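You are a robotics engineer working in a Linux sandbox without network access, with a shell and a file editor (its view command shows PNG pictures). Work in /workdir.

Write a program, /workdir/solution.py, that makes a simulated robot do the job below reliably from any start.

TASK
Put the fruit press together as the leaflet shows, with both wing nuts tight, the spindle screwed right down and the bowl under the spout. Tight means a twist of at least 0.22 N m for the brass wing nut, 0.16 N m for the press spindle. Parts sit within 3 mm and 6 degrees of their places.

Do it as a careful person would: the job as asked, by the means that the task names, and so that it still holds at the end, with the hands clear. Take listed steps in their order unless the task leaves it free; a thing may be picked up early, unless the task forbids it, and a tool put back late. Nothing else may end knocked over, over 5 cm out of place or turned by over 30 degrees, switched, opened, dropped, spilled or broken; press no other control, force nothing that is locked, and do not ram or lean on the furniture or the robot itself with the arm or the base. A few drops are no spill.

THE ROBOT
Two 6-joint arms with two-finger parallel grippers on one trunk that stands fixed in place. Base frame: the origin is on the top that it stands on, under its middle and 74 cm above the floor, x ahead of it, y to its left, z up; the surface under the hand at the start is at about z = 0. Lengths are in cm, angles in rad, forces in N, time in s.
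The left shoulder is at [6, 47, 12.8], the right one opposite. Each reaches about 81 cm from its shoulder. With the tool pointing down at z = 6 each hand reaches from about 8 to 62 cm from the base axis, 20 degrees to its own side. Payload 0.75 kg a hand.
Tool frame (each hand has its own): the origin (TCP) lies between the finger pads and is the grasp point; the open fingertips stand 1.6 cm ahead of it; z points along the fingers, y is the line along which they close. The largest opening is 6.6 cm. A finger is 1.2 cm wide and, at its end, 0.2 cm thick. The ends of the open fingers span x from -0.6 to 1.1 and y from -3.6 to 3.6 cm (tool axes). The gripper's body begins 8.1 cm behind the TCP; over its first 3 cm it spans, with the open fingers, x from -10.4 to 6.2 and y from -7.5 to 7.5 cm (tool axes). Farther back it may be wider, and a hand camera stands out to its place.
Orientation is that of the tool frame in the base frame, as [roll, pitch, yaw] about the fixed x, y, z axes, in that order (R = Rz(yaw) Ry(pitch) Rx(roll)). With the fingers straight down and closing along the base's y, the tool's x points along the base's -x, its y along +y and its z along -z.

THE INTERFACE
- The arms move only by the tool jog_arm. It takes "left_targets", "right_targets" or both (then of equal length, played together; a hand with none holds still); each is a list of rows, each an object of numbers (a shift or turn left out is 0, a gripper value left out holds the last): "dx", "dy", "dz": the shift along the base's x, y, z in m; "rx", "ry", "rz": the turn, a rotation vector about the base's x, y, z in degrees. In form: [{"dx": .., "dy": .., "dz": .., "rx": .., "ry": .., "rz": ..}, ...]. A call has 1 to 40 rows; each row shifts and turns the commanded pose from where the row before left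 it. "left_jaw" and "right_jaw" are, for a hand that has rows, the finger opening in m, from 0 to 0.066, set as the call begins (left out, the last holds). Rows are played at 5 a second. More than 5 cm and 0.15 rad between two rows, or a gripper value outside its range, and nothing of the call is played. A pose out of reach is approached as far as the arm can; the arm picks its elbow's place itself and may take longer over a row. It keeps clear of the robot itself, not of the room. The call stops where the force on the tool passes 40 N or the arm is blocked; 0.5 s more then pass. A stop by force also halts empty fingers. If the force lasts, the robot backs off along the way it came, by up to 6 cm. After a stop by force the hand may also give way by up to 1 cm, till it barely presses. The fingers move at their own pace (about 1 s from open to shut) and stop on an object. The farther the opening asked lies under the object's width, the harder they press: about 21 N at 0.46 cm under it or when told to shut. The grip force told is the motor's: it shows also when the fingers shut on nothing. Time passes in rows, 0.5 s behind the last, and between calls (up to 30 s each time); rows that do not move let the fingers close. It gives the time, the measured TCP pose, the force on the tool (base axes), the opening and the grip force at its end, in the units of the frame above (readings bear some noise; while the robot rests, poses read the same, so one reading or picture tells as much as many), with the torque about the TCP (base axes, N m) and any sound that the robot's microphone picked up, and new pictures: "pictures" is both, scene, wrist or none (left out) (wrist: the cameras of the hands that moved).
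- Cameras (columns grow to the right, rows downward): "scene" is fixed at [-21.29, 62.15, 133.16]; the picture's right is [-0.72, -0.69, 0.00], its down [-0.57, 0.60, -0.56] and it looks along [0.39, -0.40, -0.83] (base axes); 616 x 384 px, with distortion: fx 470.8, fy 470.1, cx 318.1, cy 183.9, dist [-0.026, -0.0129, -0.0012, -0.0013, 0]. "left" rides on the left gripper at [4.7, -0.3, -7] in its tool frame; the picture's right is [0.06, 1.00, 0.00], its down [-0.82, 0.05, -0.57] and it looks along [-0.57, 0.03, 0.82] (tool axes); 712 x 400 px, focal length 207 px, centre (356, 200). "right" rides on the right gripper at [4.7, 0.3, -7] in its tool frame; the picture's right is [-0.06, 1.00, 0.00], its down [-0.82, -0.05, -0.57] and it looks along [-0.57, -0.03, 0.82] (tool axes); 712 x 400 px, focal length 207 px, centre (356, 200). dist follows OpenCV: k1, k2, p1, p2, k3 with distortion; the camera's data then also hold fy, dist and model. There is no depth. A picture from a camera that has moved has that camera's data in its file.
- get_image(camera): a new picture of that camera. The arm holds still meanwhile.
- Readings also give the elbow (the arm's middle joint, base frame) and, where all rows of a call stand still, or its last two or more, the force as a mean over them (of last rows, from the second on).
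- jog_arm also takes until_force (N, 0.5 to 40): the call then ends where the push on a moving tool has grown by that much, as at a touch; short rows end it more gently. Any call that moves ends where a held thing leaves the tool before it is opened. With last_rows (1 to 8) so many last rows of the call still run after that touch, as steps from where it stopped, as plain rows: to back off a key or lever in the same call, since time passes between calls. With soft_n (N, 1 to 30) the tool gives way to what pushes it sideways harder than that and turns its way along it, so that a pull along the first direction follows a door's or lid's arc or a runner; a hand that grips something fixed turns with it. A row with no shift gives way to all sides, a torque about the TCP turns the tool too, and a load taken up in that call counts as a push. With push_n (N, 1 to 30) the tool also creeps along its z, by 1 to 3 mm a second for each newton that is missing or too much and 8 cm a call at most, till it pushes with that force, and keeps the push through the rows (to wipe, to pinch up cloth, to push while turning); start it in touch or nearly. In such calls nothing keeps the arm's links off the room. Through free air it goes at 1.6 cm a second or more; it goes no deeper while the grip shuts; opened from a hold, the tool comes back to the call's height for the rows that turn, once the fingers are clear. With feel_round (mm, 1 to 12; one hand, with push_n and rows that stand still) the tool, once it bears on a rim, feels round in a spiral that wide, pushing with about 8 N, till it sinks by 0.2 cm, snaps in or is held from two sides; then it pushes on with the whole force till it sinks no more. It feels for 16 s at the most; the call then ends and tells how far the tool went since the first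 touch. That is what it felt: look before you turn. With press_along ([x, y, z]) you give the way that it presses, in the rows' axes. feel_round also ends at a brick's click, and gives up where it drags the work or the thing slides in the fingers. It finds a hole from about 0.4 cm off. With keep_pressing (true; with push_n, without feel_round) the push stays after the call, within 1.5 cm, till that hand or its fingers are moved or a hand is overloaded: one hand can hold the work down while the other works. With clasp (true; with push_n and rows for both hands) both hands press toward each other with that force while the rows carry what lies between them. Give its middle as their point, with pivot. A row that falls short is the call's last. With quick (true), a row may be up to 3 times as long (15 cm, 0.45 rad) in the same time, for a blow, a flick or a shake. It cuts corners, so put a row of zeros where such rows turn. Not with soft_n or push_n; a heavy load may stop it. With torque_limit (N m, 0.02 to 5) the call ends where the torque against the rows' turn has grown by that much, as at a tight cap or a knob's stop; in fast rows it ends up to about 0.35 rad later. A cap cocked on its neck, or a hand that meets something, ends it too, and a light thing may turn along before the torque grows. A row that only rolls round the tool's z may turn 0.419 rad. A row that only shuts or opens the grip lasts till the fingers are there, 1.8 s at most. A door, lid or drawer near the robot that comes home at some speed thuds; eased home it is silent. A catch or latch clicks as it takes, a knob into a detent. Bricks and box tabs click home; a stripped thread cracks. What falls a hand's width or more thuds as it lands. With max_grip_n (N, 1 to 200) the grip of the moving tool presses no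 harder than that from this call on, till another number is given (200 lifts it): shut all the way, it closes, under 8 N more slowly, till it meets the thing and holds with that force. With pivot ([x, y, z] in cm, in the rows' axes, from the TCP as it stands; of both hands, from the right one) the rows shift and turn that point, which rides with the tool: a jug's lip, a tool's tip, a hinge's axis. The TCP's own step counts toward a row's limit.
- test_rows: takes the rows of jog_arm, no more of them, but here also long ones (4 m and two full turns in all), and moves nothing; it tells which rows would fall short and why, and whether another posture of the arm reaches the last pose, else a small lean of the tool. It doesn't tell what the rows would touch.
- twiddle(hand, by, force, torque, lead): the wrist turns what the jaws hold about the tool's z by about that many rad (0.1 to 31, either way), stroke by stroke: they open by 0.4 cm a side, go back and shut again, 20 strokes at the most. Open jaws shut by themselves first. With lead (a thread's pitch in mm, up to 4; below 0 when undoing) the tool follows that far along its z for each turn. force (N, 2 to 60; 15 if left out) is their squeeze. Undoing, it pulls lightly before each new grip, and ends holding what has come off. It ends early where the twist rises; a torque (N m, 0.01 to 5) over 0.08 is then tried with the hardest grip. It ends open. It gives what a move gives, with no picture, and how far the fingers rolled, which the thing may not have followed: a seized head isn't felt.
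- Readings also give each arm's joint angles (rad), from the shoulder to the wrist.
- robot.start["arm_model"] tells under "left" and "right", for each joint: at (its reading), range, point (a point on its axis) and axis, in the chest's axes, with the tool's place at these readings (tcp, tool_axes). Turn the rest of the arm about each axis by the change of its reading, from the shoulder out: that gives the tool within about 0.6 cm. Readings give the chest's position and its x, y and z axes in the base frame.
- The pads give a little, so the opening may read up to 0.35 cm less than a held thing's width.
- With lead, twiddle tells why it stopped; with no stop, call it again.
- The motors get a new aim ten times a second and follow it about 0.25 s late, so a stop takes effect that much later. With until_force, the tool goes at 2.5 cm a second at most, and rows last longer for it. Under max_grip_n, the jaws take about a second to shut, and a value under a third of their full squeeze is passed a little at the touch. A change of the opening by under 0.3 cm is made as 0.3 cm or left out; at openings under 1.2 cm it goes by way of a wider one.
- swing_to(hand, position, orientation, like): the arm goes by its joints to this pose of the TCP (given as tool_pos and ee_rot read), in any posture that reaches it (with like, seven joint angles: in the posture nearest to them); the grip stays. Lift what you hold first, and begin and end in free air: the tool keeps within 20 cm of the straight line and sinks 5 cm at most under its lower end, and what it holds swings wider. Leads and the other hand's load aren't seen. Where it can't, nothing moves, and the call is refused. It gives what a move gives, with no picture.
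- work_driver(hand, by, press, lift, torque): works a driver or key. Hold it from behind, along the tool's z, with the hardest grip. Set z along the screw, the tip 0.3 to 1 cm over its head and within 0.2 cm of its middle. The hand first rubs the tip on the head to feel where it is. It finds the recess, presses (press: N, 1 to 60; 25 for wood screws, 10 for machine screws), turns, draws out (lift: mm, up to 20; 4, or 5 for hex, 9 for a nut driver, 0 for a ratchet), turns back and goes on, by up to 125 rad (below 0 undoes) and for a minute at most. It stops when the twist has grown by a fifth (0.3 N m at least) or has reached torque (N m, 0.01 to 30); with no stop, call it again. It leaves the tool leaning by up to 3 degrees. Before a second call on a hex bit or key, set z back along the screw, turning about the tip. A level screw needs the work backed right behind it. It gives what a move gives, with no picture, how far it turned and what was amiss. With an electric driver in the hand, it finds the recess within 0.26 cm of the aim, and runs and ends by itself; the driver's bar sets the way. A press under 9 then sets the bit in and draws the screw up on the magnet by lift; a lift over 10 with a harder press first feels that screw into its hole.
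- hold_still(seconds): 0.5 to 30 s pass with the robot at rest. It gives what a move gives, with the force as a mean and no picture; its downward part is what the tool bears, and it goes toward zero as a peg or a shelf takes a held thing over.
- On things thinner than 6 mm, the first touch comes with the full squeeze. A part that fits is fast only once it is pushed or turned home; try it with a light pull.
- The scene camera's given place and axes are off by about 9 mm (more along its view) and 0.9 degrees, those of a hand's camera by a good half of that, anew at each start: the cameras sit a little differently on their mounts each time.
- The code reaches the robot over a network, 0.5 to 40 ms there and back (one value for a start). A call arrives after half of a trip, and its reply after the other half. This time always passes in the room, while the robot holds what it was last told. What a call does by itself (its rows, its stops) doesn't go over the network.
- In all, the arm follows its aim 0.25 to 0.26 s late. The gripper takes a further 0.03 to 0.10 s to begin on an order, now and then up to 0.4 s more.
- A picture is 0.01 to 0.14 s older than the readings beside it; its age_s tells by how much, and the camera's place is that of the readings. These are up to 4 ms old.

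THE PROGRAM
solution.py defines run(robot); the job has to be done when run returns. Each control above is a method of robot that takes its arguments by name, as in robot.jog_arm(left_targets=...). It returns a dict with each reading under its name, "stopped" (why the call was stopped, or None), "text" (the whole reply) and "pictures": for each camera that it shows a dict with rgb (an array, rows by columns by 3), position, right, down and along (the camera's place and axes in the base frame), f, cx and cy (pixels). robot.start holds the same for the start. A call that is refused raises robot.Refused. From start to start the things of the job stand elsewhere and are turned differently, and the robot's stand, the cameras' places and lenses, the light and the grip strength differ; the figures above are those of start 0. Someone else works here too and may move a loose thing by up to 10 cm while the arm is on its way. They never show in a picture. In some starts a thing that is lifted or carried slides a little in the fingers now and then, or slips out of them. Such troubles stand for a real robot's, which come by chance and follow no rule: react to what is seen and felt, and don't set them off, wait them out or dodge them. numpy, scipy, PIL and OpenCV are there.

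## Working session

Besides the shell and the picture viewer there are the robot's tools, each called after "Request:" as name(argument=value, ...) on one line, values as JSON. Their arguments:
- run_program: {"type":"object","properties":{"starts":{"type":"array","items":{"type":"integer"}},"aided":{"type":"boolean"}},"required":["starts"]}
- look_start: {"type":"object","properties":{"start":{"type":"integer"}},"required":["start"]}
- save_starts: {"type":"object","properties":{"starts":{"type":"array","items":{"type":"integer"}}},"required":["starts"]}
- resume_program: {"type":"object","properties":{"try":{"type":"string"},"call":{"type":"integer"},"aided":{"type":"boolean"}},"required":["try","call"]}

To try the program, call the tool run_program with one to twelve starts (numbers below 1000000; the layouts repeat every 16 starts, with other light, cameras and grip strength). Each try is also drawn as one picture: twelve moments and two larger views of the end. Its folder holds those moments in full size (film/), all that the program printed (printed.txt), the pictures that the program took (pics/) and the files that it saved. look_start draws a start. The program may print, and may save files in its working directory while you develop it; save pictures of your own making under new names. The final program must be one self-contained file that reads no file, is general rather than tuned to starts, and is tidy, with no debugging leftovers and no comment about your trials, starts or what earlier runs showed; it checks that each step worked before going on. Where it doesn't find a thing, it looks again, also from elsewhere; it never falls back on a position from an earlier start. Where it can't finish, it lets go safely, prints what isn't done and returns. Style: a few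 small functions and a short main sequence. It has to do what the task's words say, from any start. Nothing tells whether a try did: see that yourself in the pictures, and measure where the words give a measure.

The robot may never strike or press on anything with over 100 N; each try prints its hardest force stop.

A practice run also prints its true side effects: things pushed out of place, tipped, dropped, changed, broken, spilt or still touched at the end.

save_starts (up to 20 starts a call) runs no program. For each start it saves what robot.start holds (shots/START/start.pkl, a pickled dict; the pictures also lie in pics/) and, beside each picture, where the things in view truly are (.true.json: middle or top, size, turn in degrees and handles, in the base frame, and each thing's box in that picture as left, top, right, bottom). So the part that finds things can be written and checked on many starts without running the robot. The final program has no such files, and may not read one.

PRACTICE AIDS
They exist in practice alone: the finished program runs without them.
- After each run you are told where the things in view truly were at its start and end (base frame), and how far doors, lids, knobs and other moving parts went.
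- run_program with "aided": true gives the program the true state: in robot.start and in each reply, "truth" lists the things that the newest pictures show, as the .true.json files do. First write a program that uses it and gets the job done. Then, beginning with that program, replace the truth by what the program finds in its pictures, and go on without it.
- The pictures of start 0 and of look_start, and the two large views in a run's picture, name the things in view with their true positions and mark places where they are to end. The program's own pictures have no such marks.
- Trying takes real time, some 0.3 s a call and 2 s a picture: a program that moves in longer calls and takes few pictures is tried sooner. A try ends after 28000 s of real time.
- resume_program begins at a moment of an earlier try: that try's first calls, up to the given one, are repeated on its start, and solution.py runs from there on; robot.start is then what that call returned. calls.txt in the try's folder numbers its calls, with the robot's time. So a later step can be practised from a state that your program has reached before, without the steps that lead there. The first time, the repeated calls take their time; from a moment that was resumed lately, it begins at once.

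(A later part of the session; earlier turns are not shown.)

```bash
cd /workdir; ls; cmp solution.py built_ctx14_a.py && echo same; wc solution.py; ls dev
```

```text
built_ctx12_a.py
built_ctx13_a.py
built_ctx14_a.py
dev
dev_ctx10
dev_ctx11
dev_ctx12
dev_ctx13
dev_ctx14_start
dev_ctx6
dev_ctx8
dev_ctx9
pics
runs
shots
solution.py
solution_explore1.py
start0
v
vz.py
same
 1945 12821 97851 solution.py
__pycache__
a1.py
a2.py
a3.py
a4.py
all0.pkl
all1.pkl
all10.pkl
all11.pkl
all12.pkl
all13.pkl
all14.pkl
all15.pkl
all2.pkl
all3.pkl
all4.pkl
all5.pkl
all6.pkl
all7.pkl
all8.pkl
all9.pkl
arm.py
ba.py
build.py
c1.py
c2.py
c3.py
cal0.pkl
cal1.pkl
cal10.pkl
cal11.pkl
cal12.pkl
cal13.pkl
cal14.pkl
cal15.pkl
cal2.pkl
cal3.pkl
cal4.pkl
cal5.pkl
cal6.pkl
cal7.pkl
cal8.pkl
cal9.pkl
d1.py
data.py
dbg.py
dims.py
drops.py
e1.py
e1_.py
e2.py
e2_.py
ed.py
exp.py
exp_full.py
exp_rows.py
eye.py
f0.py
f1.py
f2.pkl
f2.py
f3.py
fin.py
g1.py
h1.py
hands.py
head.txt
j1.py
j2.py
job.py
k1.py
k2.py
lab.py
lg.py
m1.pkl
m1.py
m2.pkl
m2.py
m3.pkl
m3.py
main.py
models0.py
mont.py
o1
o2
old.py
parts.py
plan.py
q1.py
q10.py
q11.py
q12.py
q13.py
q14.py
q2.py
q3.py
q4.py
q5.py
q6.py
q7.py
q8.py
q9.py
r1.py
rec.py
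rep.py
replay.py
s1.py
self.pkl
sh.py
sight.py
src.txt
st136.pkl
stub.txt
t1.py
t10.py
t11.py
t2.py
t3.py
t4.py
t5.py
t6.py
t7.py
t8.py
t9.py
tints.pkl
tx.py
u1.py
u2.py
u3.py
u4.py
u5.py
u6.py
u7.py
u8.py
u9.py
v1.py
v2.py
v3.py
v4.py
v5.py
v6.py
v7.py
v8.py
v9.py
vw.py
w0.pkl
w1.pkl
w1.py
w10.pkl
w10.py
w11.pkl
w11.py
w12.pkl
w13.pkl
w14.pkl
w15.pkl
w2.pkl
w2.py
w3.pkl
w3.py
w4.pkl
w4.py
w5.pkl
w5.py
w6.pkl
w6.py
w7.pkl
w7.py
w8.pkl
w8.py
w9.pkl
w9.py
x1.py
x2.py
x3.py
x4.py
```

```bash
cd /workdir; cat solution.py | sed -n 1,520p
```

```text
"""Puts the fruit press together.

The hand cameras survey the table. Models of the parts are fitted to the edges in their pictures, which also gives
the errors of the arms' readings. Each part is then taken, lined up by sight and put in its place in the order of the
leaflet, and looked at again. The wing nuts and the spindle are turned by the open fingers, as by a fork, till their
twist stops the wrist. Lengths are in cm.
"""
import copy
import itertools
from collections import namedtuple

import cv2
import numpy as np
from scipy.optimize import least_squares, linprog
from scipy.sparse.csgraph import dijkstra
from scipy.spatial import Delaunay
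from scipy.spatial.transform import Rotation

# ---------------------------------------------------------------- poses (4 x 4, cm)


def pose(p=(0, 0, 0), R=None):
    T = np.eye(4)
    T[:3, 3] = p
    if R is not None:
        T[:3, :3] = R
    return T


def turn(axis, deg):
    return pose(R=Rotation.from_euler(axis, deg, degrees=True).as_matrix())


def at(x=0.0, y=0.0, z=0.0, yaw=0.0):
    return pose((x, y, z)) @ turn('z', yaw)


def inv(T):
    return pose(-T[:3, :3].T @ T[:3, 3], T[:3, :3].T)


def put(T, pts):
    return np.asarray(pts, float) @ T[:3, :3].T + T[:3, 3]


def nudge(d):
    """The pose of a small step: three shifts and a rotation vector."""
    return pose(d[:3], Rotation.from_rotvec(d[3:]).as_matrix())


def step_of(T):
    return np.r_[T[:3, 3], Rotation.from_matrix(T[:3, :3]).as_rotvec()]


def unit(v):
    return v / (np.linalg.norm(v, axis=-1, keepdims=True) + 1e-12)


def yaw_of(T):
    return np.degrees(np.arctan2(T[1, 0], T[0, 0]))


# ---------------------------------------------------------------- shapes: convex solids and their edges

ANY, RED, WOOD, BROWN, BLACK, STEEL, BRASS, CLAY, GREEN = range(9)


def ngon(r, n, z, phase=0.0):
    a = np.radians(phase) + np.arange(n) * 2 * np.pi / n
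    return np.c_[r * np.cos(a), r * np.sin(a), np.full(n, float(z))]


def solid(low, high, stuff, T=None, smooth=False, hollow=False, body=True, rims=(1, 1), seams=True):
    """The frustum between two polygons. A hollow one is the wall of a hole."""
    low, high = (put(np.eye(4) if T is None else T, p) for p in (low, high))
    n, nxt = len(low), np.roll(np.arange(len(low)), -1)
    side = unit(np.cross(low[nxt] + high[nxt] - low - high, high + high[nxt] - low - low[nxt]))
    up = unit(np.cross(high, high[nxt]).sum(0))
    down = -unit(np.cross(low, low[nxt]).sum(0))
    planes = np.r_[np.c_[side, (side * low).sum(1)], [[*up, up @ high[0]], [*down, down @ low[0]]]]
    side = -side if hollow else side
    groups = [(rims[0], low, low[nxt], side, np.tile(down, (n, 1)), 1),
              (rims[1], high, high[nxt], side, np.tile(up, (n, 1)), 1),
              (seams, low[nxt], high[nxt], side, side[nxt], not smooth)]
    edges = [np.c_[a, b, f, g, np.full(n, sharp), np.full(n, stuff)] for on, a, b, f, g, sharp in groups if on]
    return [dict(edges=np.vstack(edges + [np.zeros((0, 14))]), stuff=stuff, corners=np.r_[low, high],
                 planes=planes if body and not hollow else None)]


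def box(sx, sy, z0, z1, stuff, T=None, **kw):
    c = np.array([[1, -1], [1, 1], [-1, 1], [-1, -1]]) * [sx / 2, sy / 2]
    return solid(np.c_[c, [z0] * 4], np.c_[c, [z1] * 4], stuff, T, **kw)


def rod(r0, r1, z0, z1, stuff, T=None, n=24, **kw):
    return solid(ngon(r0, n, z0), ngon(r1, n, z1), stuff, T, smooth=True, **kw)


def ring(r_in, r_out, z0, z1, stuff, n=24, phase=0.0, T=None, smooth=True, rims=(1, 1)):
    i0, i1, o0, o1 = (ngon(r, n, z, phase) for r in (r_in, r_out) for z in (z0, z1))
    parts = solid(o0, o1, stuff, T, smooth, body=False, rims=rims)
    parts += solid(i0, i1, stuff, T, hollow=True, seams=False, rims=rims)
    for k in range(n):
        low, high = ([i[k - 1], o[k - 1], o[k], i[k]] for i, o in ((i0, o0), (i1, o1)))
        parts += solid(low, high, stuff, T, rims=(0, 0), seams=False)
    return parts


class Shape:
    def __init__(self, parts):
        self.edges = np.vstack([p['edges'] for p in parts])
        self.corners = np.vstack([p['corners'] for p in parts])
        self.solids = [p for p in parts if p['planes'] is not None]
        self.planes = np.tile([0.0, 0, 0, 1], (len(self.solids), max(len(p['planes']) for p in self.solids), 1))
        for row, p in zip(self.planes, self.solids):
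            row[:len(p['planes'])] = p['planes']
        self.stuff = np.array([p['stuff'] for p in self.solids])
        self.centres = np.array([(p['corners'].min(0) + p['corners'].max(0)) / 2 for p in self.solids])
        self.radii = np.array([np.linalg.norm(p['corners'] - c, axis=1).max()
                               for p, c in zip(self.solids, self.centres)])

    def cast(self, eye, rays):
        """Distance and stuff of the first solid along each unit ray."""
        far, stuff = np.full(len(rays), 1e3), np.zeros(len(rays), int)
        to = self.centres - eye
        along = rays @ to.T
        i, k = np.nonzero(((to * to).sum(1) - along ** 2 < self.radii ** 2) & (along > -self.radii))
        slope = np.einsum('pkj,pj->pk', self.planes[k, :, :3], rays[i])
        t = (self.planes[:, :, 3] - self.planes[:, :, :3] @ eye)[k] / np.where(abs(slope) < 1e-9, 1e-9, slope)
        enter = np.where(slope < -1e-9, t, 0).max(1, initial=0)
        hit = enter < np.where(slope < -1e-9, 1e3, t).min(1, initial=1e3)
        order = np.argsort(-enter[hit])
        far[i[hit][order]], stuff[i[hit][order]] = enter[hit][order], self.stuff[k[hit][order]]
        return far, stuff


# ---------------------------------------------------------------- pictures

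TINTS = [  # stuff, weight, mean and spread of the tint against the table's
    (RED, 1, (1.55, 0.1, -1.0), (0.3, 0.11, 0.6)),
    (WOOD, 1, (0.42, -0.3, -0.1), (0.06, 0.08, 0.35)),
    (WOOD, 0.4, (0.54, -0.5, -1.1), (0.08, 0.12, 0.5)),
    (BROWN, 1, (0.7, -0.36, -0.8), (0.09, 0.14, 0.5)),
    (BROWN, 0.3, (0.52, -0.1, -0.4), (0.1, 0.1, 0.3)),
    (BLACK, 1, (0.16, 0.14, -1.7), (0.08, 0.1, 0.55)),
    (STEEL, 0.7, (0.17, 0.1, -0.2), (0.08, 0.12, 0.55)),
    (BRASS, 0.7, (0.44, -0.7, -0.7), (0.13, 0.25, 0.75)),
    (CLAY, 0.7, (0.65, -0.25, -0.2), (0.22, 0.2, 0.45)),
    (GREEN, 2, (0.0, 0.0, -0.1), (0.05, 0.06, 0.4))]
TINT_LOW, TINT_STEP = np.array([-0.4, -1.6, -3.0]), np.array([0.035, 0.035, 0.065])


def chance_table():
    tint = np.moveaxis(np.mgrid[:64, :64, :64], 0, -1) * TINT_STEP + TINT_LOW
    like = np.zeros((64, 64, 64, 9))
    for stuff, weight, mean, spread in TINTS:
        like[..., stuff] += weight / np.prod(spread) * (1 + (((tint - mean) / spread) ** 2).sum(-1) / 8) ** -5.5
    return (255 * (like / like.max(-1, keepdims=True)) ** 0.6).astype(np.uint8)


CHANCES = chance_table()


class View:
    """A picture with the pose T of its camera (right, down, along) in the base frame."""

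    def __init__(self, picture):
        self.rgb = cv2.GaussianBlur(np.asarray(picture['rgb'], np.float32), (0, 0), 0.6)
        axes = Rotation.from_matrix(np.array([picture[k] for k in ('right', 'down', 'along')], float).T)
        self.T = pose(picture['position'], axes.as_matrix())
        self.f = np.array([picture['f'], picture.get('fy', picture['f'])])
        self.c = np.array([picture['cx'], picture['cy']]) - 0.5
        self.dist = picture.get('dist', (0, 0))[:2]
        self.size = np.array(self.rgb.shape[1::-1])
        self.blind = np.zeros(self.rgb.shape[:2], np.uint8)
        self.stuff = None

    def tints(self):
        """Red and blue against green, and brightness, all as logarithms."""
        log = np.log(self.rgb + 8)
        return np.stack([log[..., 0] - log[..., 1], log[..., 2] - log[..., 1], log.mean(-1)], -1)

    def paint(self, green):
        """Give each pixel its chances (0 to 255) of being each stuff, by its tint against the table's."""
        cell = np.clip(np.rint((self.tints() - green - TINT_LOW) / TINT_STEP), 0, 63).astype(int)
        self.stuff = CHANCES[cell[..., 0], cell[..., 1], cell[..., 2]]

    def chance(self, uv, stuff=slice(None)):
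        u, v = np.moveaxis(np.clip(np.rint(uv), 0, self.size - 1).astype(int), -1, 0)
        return self.stuff[v, u, stuff] / np.float32(255)

    def pixels(self, pts):
        """Where points of the base frame show; far outside if they lie behind the camera."""
        p = put(inv(self.T), pts)
        xy = np.clip(p[..., :2] / np.maximum(p[..., 2:], 1e-3), -50, 50)
        r2 = np.minimum((xy * xy).sum(-1, keepdims=True), 1.5)
        return xy * (1 + self.dist[0] * r2 + self.dist[1] * r2 * r2) * self.f + self.c

    def rays(self, uv):
        xy = (uv - self.c) / self.f
        r2 = (xy * xy).sum(-1, keepdims=True)
        xy = xy / (1 + self.dist[0] * r2 + self.dist[1] * r2 * r2)
        return unit(np.concatenate([xy, np.ones_like(r2)], -1)) @ self.T[:3, :3].T

    def shows(self, uv, margin=3):
        inside = ((uv >= margin) & (uv <= self.size - 1 - margin)).all(-1)
        u, v = np.moveaxis(np.clip(np.rint(uv), 0, self.size - 1).astype(int), -1, 0)
        return inside & (self.blind[v, u] == 0)

    def without(self, bodies, above):
        """A copy that is blind to those solids of the bodies that stand higher than a level."""
        view = copy.copy(self)
        view.blind = self.blind.copy()
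        for corners in (put(T, s['corners']) for shape, T in bodies for s in shape.solids):
            if corners[:, 2].max() > above and put(inv(self.T), corners)[:, 2].min() > 1:
                cv2.fillConvexPoly(view.blind, cv2.convexHull(np.rint(self.pixels(corners)).astype(np.int32)), 1)
        return view

    def cast(self, bodies, rays):
        far, stuff = np.full(len(rays), 1e3), np.zeros(len(rays), int)
        for shape, T in bodies:
            d, s = shape.cast(put(inv(T), self.T[:3, 3]), rays @ T[:3, :3])
            stuff, far = np.where(d < far, s, stuff), np.minimum(d, far)
        return far, stuff


def sample(image, uv):
    maps = uv.reshape(len(uv), -1, 2).astype(np.float32)
    out = cv2.remap(image, maps[..., 0], maps[..., 1], cv2.INTER_LINEAR, borderMode=cv2.BORDER_REPLICATE)
    return out.reshape(uv.shape[:-1] + image.shape[2:])


def outline(view, shape, T, others=(), gap=4.0):
    """Points on the edges of a shape that the view should show, with the stuff on both their sides."""
    eye = put(inv(T), view.T[:3, 3])
    e = shape.edges
    a, b = e[:, 0:3], e[:, 3:6]
    front = [((eye - a) * e[:, k:k + 3]).sum(1) > 0 for k in (6, 9)]
    index = np.nonzero(np.where(e[:, 12] > 0, front[0] | front[1], front[0] ^ front[1]))[0]
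    span = np.linalg.norm(np.cross(unit(a - eye), unit(b - eye))[index], axis=1) * view.f[0]
    count = np.where(span > 1.5, np.ceil(span / gap), 0).astype(int)
    share = (np.arange(count.sum()) - np.repeat(count.cumsum() - count, count) + 0.5) / np.repeat(count, count)
    index = np.repeat(index, count)
    near, far = (np.linalg.norm(end - eye, axis=1)[index] for end in (a, b))
    share = share * near / (share * near + (1 - share) * far)
    local = a[index] + share[:, None] * (b - a)[index]
    pts = put(T, local)
    uv = view.pixels(pts)
    bodies = [(shape, T), *others]
    keep = np.nonzero(view.shows(uv))[0]
    to = pts[keep] - view.T[:3, 3]
    keep = keep[view.cast(bodies, unit(to))[0] > np.linalg.norm(to, axis=1) - 0.08]
    index, share, local, pts, uv = (x[keep] for x in (index, share, local, pts, uv))
    along = unit(view.pixels(pts + 0.01 * unit((b - a)[index]) @ T[:3, :3].T) - uv)
    normal = along[:, ::-1] * [1, -1]
    sides = view.cast(bodies, view.rays(np.r_[uv - 1.2 * normal, uv + 1.2 * normal]))[1].reshape(2, -1).T
    return dict(index=index, share=share, local=local, uv=uv, normal=normal, sides=sides,
                own=e[index, 13].astype(int))


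def find_edges(view, line, reach):
    """For each outline point, the offsets along its normal and the merits of the three likeliest edges."""
    steps = np.arange(-reach - 3, reach + 4.0)
    uv = line['uv'][:, None] + steps[None, :, None] * line['normal'][:, None]
    along = line['normal'][:, None, ::-1] * [1, -1]
    colour = sum(sample(view.rgb, uv + k * along) for k in (-1.2, 0, 1.2)) / 3
    slope = np.linalg.norm(colour[:, 2:] - colour[:, :-2], axis=2)[:, 1:-1]
    left, mid, right = slope[:, :-2], slope[:, 1:-1], slope[:, 2:]
    offset = steps[3:-3] + 0.5 * (left - right) / np.minimum(left + right - 2 * mid, -1e-6)
    contrast = (mid / (np.linalg.norm(colour[:, 3:-3], axis=2) + 60)) ** 2
    merit = contrast / (contrast + 0.1 ** 2) * (mid > left) * (mid >= right) * view.shows(uv[:, 3:-3])
    merit = merit * agreement(view, line, uv)
    best = np.argsort(-merit, axis=1)[:, :3]
    merit = np.take_along_axis(merit, best, 1)
    return np.where(merit > 0, np.take_along_axis(offset, best, 1), 0), merit


def match(offset, merit, moved, blur):
    """The weighted misfit of each outline point, which has moved along its normal since the search."""
    miss = offset - moved[:, None]
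    like = merit * np.exp(-0.5 * (miss / blur) ** 2)
    total = like.sum(1)
    return (like * miss).sum(1) / (total + 1e-9), total / (total + 0.25)


def agreement(view, line, uv):
    """How well the colours on both sides of each candidate edge suit the stuff that should lie there."""
    chance = np.ones((len(uv), uv.shape[1] - 6))
    for stuff, beside in zip(line['sides'].T, (uv[:, 1:-5], uv[:, 5:-1])):
        known = stuff[:, None] != ANY
        p = view.chance(beside, np.where(stuff == ANY, line['own'], stuff)[:, None])
        chance *= np.where(known, 0.2 + 0.8 * np.sqrt(p), 1 - 0.6 * p)
    return chance


def adjust(terms, x, sigma, reaches, centre=0.0):
    """Fit the numbers x to the pictures' edges, held to centre by their spread sigma.

    terms(x) lists (view, camera pose, shape, its pose, other bodies). Returns x, and for each term the count of
    outline points and of those that found an edge."""
    x, sigma = np.array(x, float), np.asarray(sigma, float)
    for reach in reaches:
        now = terms(x)
        nearby = [terms(x + 1e-3 * sigma * e) for e in np.eye(len(x))]
        found, tally = [], np.zeros((len(now), 2))
        for k, (view, camera, shape, T, others) in enumerate(now):
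            view.T = camera
            line = outline(view, shape, T, others)
            if len(line['uv']) < 4:
                continue
            pts = put(T, line['local'])
            pull = np.stack([((view.pixels(pts + 1e-3 * e) - line['uv']) * line['normal']).sum(1)
                             for e in np.eye(3)], 1) / 1e-3 @ T[:3, :3]
            steps = np.array([inv(T) @ camera @ inv(n[k][1]) @ n[k][3] for n in nearby])
            steps = np.c_[steps[:, :3, 3], (steps[:, [2, 0, 1], [1, 2, 0]] - steps[:, [1, 2, 0], [2, 0, 1]]) / 2]
            slopes = np.c_[pull, np.cross(line['local'], pull)] @ steps.T / 1e-3
            found.append((k, slopes, *find_edges(view, line, reach)))
        step, blur = np.zeros(len(x)), max(0.8, reach / 3)
        for _ in range(6):
            H, g = np.eye(len(x)), (centre - x) / sigma - step
            for k, J, offset, merit in found:
                miss, weight = match(offset, merit, J @ step, blur)
                tally[k] = len(weight), weight.sum()
                weight = weight / blur ** 2 / (1 + len(weight) / 300)
                H, g = H + J.T @ (J * weight[:, None]), g + J.T @ (weight * miss)
            step += np.linalg.solve(H, g)
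        x += step * sigma
    for view, camera, *_ in terms(x):
        view.T = camera
    return x, tally


# ---------------------------------------------------------------- the parts, each standing on its own origin

BOARD, FLOOR, POCKET_TOP, POCKET_RING = 1.32, 6.4, 7.76, 6.81
POST, SHOULDER, STUD_TOP, MAT = 11.81, 16.51, 19.24, -12.78
OCTAGON = 1 / np.cos(np.pi / 8)


def press_solids():
    s = box(26.33, 27.76, 0, BOARD, BROWN, at(-3.255))
    s += rod(3.03, 3.03, 1.2, BOARD + 0.02, WOOD, at(MAT), n=32, rims=(0, 1))
    s += ring(8.69, 9.22, FLOOR, 7.4, RED, n=32, rims=(0, 1)) + rod(9.19, 9.22, 5.55, FLOOR, RED, n=32, rims=(1, 0))
    s += box(2.71, 2.18, 5.65, 5.9, RED, at(-10.245))
    for side in (-1, 1):
        for k in range(8):
            pocket = at(yaw=22.5 + 45 * k) @ at(POCKET_RING)
            s += box(0.38, 3.35, FLOOR, POCKET_TOP, RED, pocket @ at(side * 0.88))
            s += box(1.28, 0.38, FLOOR, POCKET_TOP, RED, pocket @ at(0, side * 2.42))
        post = at(0, side * POST)
        s += rod(0.8, 0.8, 3, SHOULDER, STEEL, post) + rod(0.36, 0.36, SHOULDER, STUD_TOP, STEEL, post, 16, rims=(0, 1))
        s += rod(1.35, 1.47, BOARD, 2, RED, post, rims=(1, 0)) + rod(1.47, 0.95, 2, 3, RED, post, rims=(0, 0))
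        s += box(2, 2.5, 6.2, 6.44, RED, at(0, side * 10.15))
        s += box(2.71, 0.35, 5.9, 6.94, RED, at(-10.245, side * 1.01))
        for x in (-15.03, 8.52):
            s += rod(0.47, 0.47, 1.2, 1.54, STEEL, at(x, side * 12.49), 12, rims=(0, 1), seams=False)
    return s


def bore(r, z0, z1, stuff, T=None, n=12):
    return rod(r, r, z0, z1 + 0.01, stuff, T, n, hollow=True, rims=(0, 1), seams=False)


def both(make):
    return make(np.eye(4)) + make(turn('z', 180))


WING = np.array([[0.86, 0.21], [2.23, 1.09], [2.23, 2.08], [1.41, 2.08], [0.86, 1.19]])
SLOTS = [at(x, y, 0.6) for x in (-6, -2, 2, 6) for y in (-3.3, 3.3)]
SOLIDS = dict(
    press=press_solids(),
    grid=box(10.6, 1.38, 0.69, 1.56, WOOD) + both(lambda T: box(6.97, 1.38, 0.69, 1.56, WOOD, T @ at(0, 3.41))
                                                  + box(1.16, 8.8, 0, 0.69, WOOD, T @ at(2.41))),
    plate=rod(5.8, 5.8, 0, 1.17, WOOD, n=40) + rod(1.57, 1.57, 1.17, 3.8, RED),
    block=box(4.47, 4.47, 0.04, 2.38, BROWN),
    stave=box(1.2, 4.4, 0.12, 7.88, WOOD),
    hoop=ring(6.7 * OCTAGON, 7.85 * OCTAGON, 1.4, 1.7, BLACK, 8, 22.5, smooth=False)
    + ring(7.5 * OCTAGON, 7.85 * OCTAGON, 0, 1.4, BLACK, 8, 22.5, smooth=False, rims=(1, 0)),
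    beam=box(27, 3, 0, 1.35, RED) + rod(1.45, 1.45, 1.35, 2.2, BRASS) + bore(0.89, 1.35, 2.2, BRASS, n=24)
    + both(lambda T: bore(0.46, 0, 1.35, RED, T @ at(POST))),
    nut=rod(0.92, 0.92, 0, 1.17, BRASS, n=20) + bore(0.43, 0, 1.17, BRASS)
    + both(lambda T: solid(np.c_[WING, [-0.25] * 5], np.c_[WING, [0.25] * 5], BRASS, T @ turn('x', 90))),
    spindle=rod(0.7, 0.7, 0, 4.95, STEEL, n=16, rims=(1, 0)) + rod(1.1, 1.1, 4.95, 7, STEEL)
    + rod(1.1, 0.9, 7, 7.2, STEEL, rims=(0, 1)) + rod(0.6, 0.6, -4.2, 4.2, BLACK, at(z=6.2) @ turn('y', 90), 16),
    bowl=rod(2.03, 2.63, 0, 0.87, CLAY, rims=(1, 0)) + rod(2.63, 2.77, 0.87, 1.98, CLAY, rims=(0, 0))
    + rod(2.77, 2.8, 1.98, 3.3, CLAY, rims=(0, 1)) + rod(2.51, 2.51, 3, 3.31, STEEL, rims=(0, 1), seams=False),
    rack=box(17, 13.25, 0, 2.2, WOOD),
    stand=box(6, 6, 0, 3, WOOD) + box(1.6, 1.6, 0, 3.01, WOOD, hollow=True, rims=(0, 1), seams=False))
SOLIDS['leaflet'] = sum((box(18 - k / 2, 43, 0, k + 1, STEEL, at(9 + k / 4)) for k in range(27)), [])
SOLIDS['page'] = box(0.05, 42, 0, 29.7, STEEL, turn('y', 27))
SOLIDS['mast'] = rod(5, 5, 0, 150, BLACK, n=12) + both(lambda T: rod(9, 9, 0, 16, BLACK, at(4) @ T @ at(0, 47), 12))
SOLIDS['sheet'] = box(18, 42, 0, 0.3, STEEL, at(9))
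SOLIDS['staves'] = SOLIDS['rack'] + sum((box(1.2, 4.4, 1.6, 8, WOOD, T) for T in SLOTS), [])
SHAPES = {name: Shape(solids) for name, solids in SOLIDS.items()}
METAL, REVERSIBLE = ('hoop', 'nut', 'spindle'), ('block', 'stave')
TABLE = (Shape(box(400, 400, -1, 0, GREEN)), np.eye(4))


def seats(period, x=0.0, y=0.0, z=0.0, yaw=0.0):
    return [at(x, y, z, yaw + turned) for turned in range(0, 360, period)]


PLACES = dict(  # in the order of the leaflet: for each part its like poses in the press's frame
    grid=[seats(180, z=FLOOR, yaw=90)], plate=[seats(15, z=8)], block=[seats(90, z=11.8)],
    stave=[[at(yaw=22.5 + 45 * k) @ T for T in seats(180, POCKET_RING, z=FLOOR)] for k in range(8)],
    hoop=[seats(45, z=13, yaw=22.5)], beam=[seats(180, z=SHOULDER, yaw=90)],
    nut=[seats(15, y=side * POST, z=18.65) for side in (-1, 1)], spindle=[seats(15, z=18.3)],
    bowl=[seats(15, MAT, z=BOARD)])

FINGER_TIP = np.array([[0.85, 0.02, 1.54], [0.85, 0.06, 1.54], [-0.29, 0.06, 1.54], [-0.29, 0.02, 1.54]])
FINGER_ROOT = np.array([[1.84, 0.42, -3], [1.84, 1.83, -3], [-1.77, 1.88, -3], [-1.77, 0.42, -3]])


def fingers(width):
    solids = []
    for side in (1, -1):
        root, tip = (((section + [0, width / 2, 0]) * [1, side, 1])[::side] for section in (FINGER_ROOT, FINGER_TIP))
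        solids += solid(root, tip, BLACK, rims=(0, 1))
    return Shape(solids)


def part_points(shape):
    """Points all over the edges of a shape."""
    ends = shape.edges[shape.edges[:, 12] > 0, :6].reshape(-1, 2, 3)
    pts = np.vstack([shape.corners] + [np.linspace(a, b, int(np.linalg.norm(b - a) / 0.8) + 2) for a, b in ends])
    return pts[np.unique(np.rint(pts / 0.9), axis=0, return_index=True)[1]]


class Thing:
    def __init__(self, kind, T):
        self.kind, self.shape, self.T = kind, SHAPES[kind], T
        self.origin, self.placed = T, False

    @property
    def body(self):
        return self.shape, self.T

    @property
    def middle(self):
        return put(self.T, (self.shape.corners.min(0) + self.shape.corners.max(0)) / 2)

    def covers(self, p):
        """Whether a point lies over or under this thing's bulk."""
        hull = cv2.convexHull(put(self.T, self.shape.corners)[:, :2].astype(np.float32))
        return cv2.pointPolygonTest(hull, (float(p[0]), float(p[1])), True) > -0.4


# ---------------------------------------------------------------- the arms

DOWN = pose(R=np.diag([-1.0, 1, -1]))
UPPER, CRANK = np.hypot(5.955, 30), np.arctan2(5.955, 30)
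FORE, HAND, REACH = 30.0, 19.97, 59.7
LOW, HIGH = np.array([-2.9, -1.3, 0.3, -2.4, 0.2, -2.95]), np.array([2.9, 1.17, 2.75, 2.4, 2.14, 2.95])
BAND = np.radians([0.28, 0.5, 0.45, 0.1, 0.06, 0.3])
DROOP = np.radians([0, -0.45, 0, 0, -1, 0])
FELL_SHORT = 'the arm fell short'
CAL_SIGMA = np.r_[np.radians([0.7, 0.8, 0.8, 3.5, 3.5, 3.5]), 0.35, 0.35, 0.7, [0.006] * 3, 1, 1, 1, 0.01, 0.01]


def spin(axis, a):
    """Turns about y (1) or z (2) by an array of angles."""
    T = np.tile(np.eye(4), np.shape(a) + (1, 1))
    i, j = (axis + 1) % 3, (axis + 2) % 3
    T[..., i, i] = T[..., j, j] = np.cos(a)
    T[..., j, i], T[..., i, j] = np.sin(a), -np.sin(a)
    return T


def aimed(p, yaw, tilt=0.0):
    """The tool at p with its camera facing yaw, the fingers leaning that way by tilt."""
    return at(*p, yaw) @ turn('y', -tilt) @ DOWN


def links(shoulder, q):
    """The frames of the upper arm, the forearm and the tool."""
    q = np.moveaxis(q, -1, 0)
    upper = pose(shoulder) @ spin(2, q[0]) @ spin(1, q[1])
    fore = upper @ at(5.955, 0, 30) @ spin(1, q[2])
    return upper, fore, fore @ at(z=FORE) @ spin(2, q[3]) @ spin(1, q[4]) @ spin(2, q[5]) @ at(z=HAND)


def joints(shoulder, T):
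    """The joint angles for tool poses; the arm is straight where they lie too far."""
    w = np.moveaxis(T[..., :3, 3] - HAND * T[..., :3, 2] - shoulder, -1, 0)
    out = np.hypot(w[0], w[1])
    bend = np.arccos(np.clip((out ** 2 + w[2] ** 2 - UPPER ** 2 - FORE ** 2) / (2 * UPPER * FORE), -1, 1))
    waist = np.arctan2(w[1], w[0])
    lift = np.arctan2(out, w[2]) - np.arctan2(FORE * np.sin(bend), UPPER + FORE * np.cos(bend))
    M = spin(1, -lift - bend) @ spin(2, -waist) @ T
    return np.stack([waist, lift - CRANK, bend + CRANK, np.arctan2(M[..., 1, 2], M[..., 0, 2]),
                     np.arccos(np.clip(M[..., 2, 2], -1, 1)), np.arctan2(M[..., 2, 1], -M[..., 2, 0])], -1)


def span(q):
    return np.sqrt(UPPER ** 2 + FORE ** 2 + 2 * UPPER * FORE * np.cos(q[..., 2] - CRANK))


def reachable(q, spare=0.0):
    return ((q > LOW + 0.08 * spare) & (q < HIGH - 0.08 * spare)).all(-1) & (span(q) < REACH - spare)


class Mishap(Exception):
    """Something went otherwise than planned."""


class Gone(Mishap):
    """A thing isn't where it was expected."""


class Beyond(Mishap):
    """A thing lies where it can be neither grasped nor pushed."""


class Link:
    """The robot with its newest reply."""

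    def __init__(self, robot):
        self.robot, self.reply = robot, robot.start

    def jog(self, **arguments):
```

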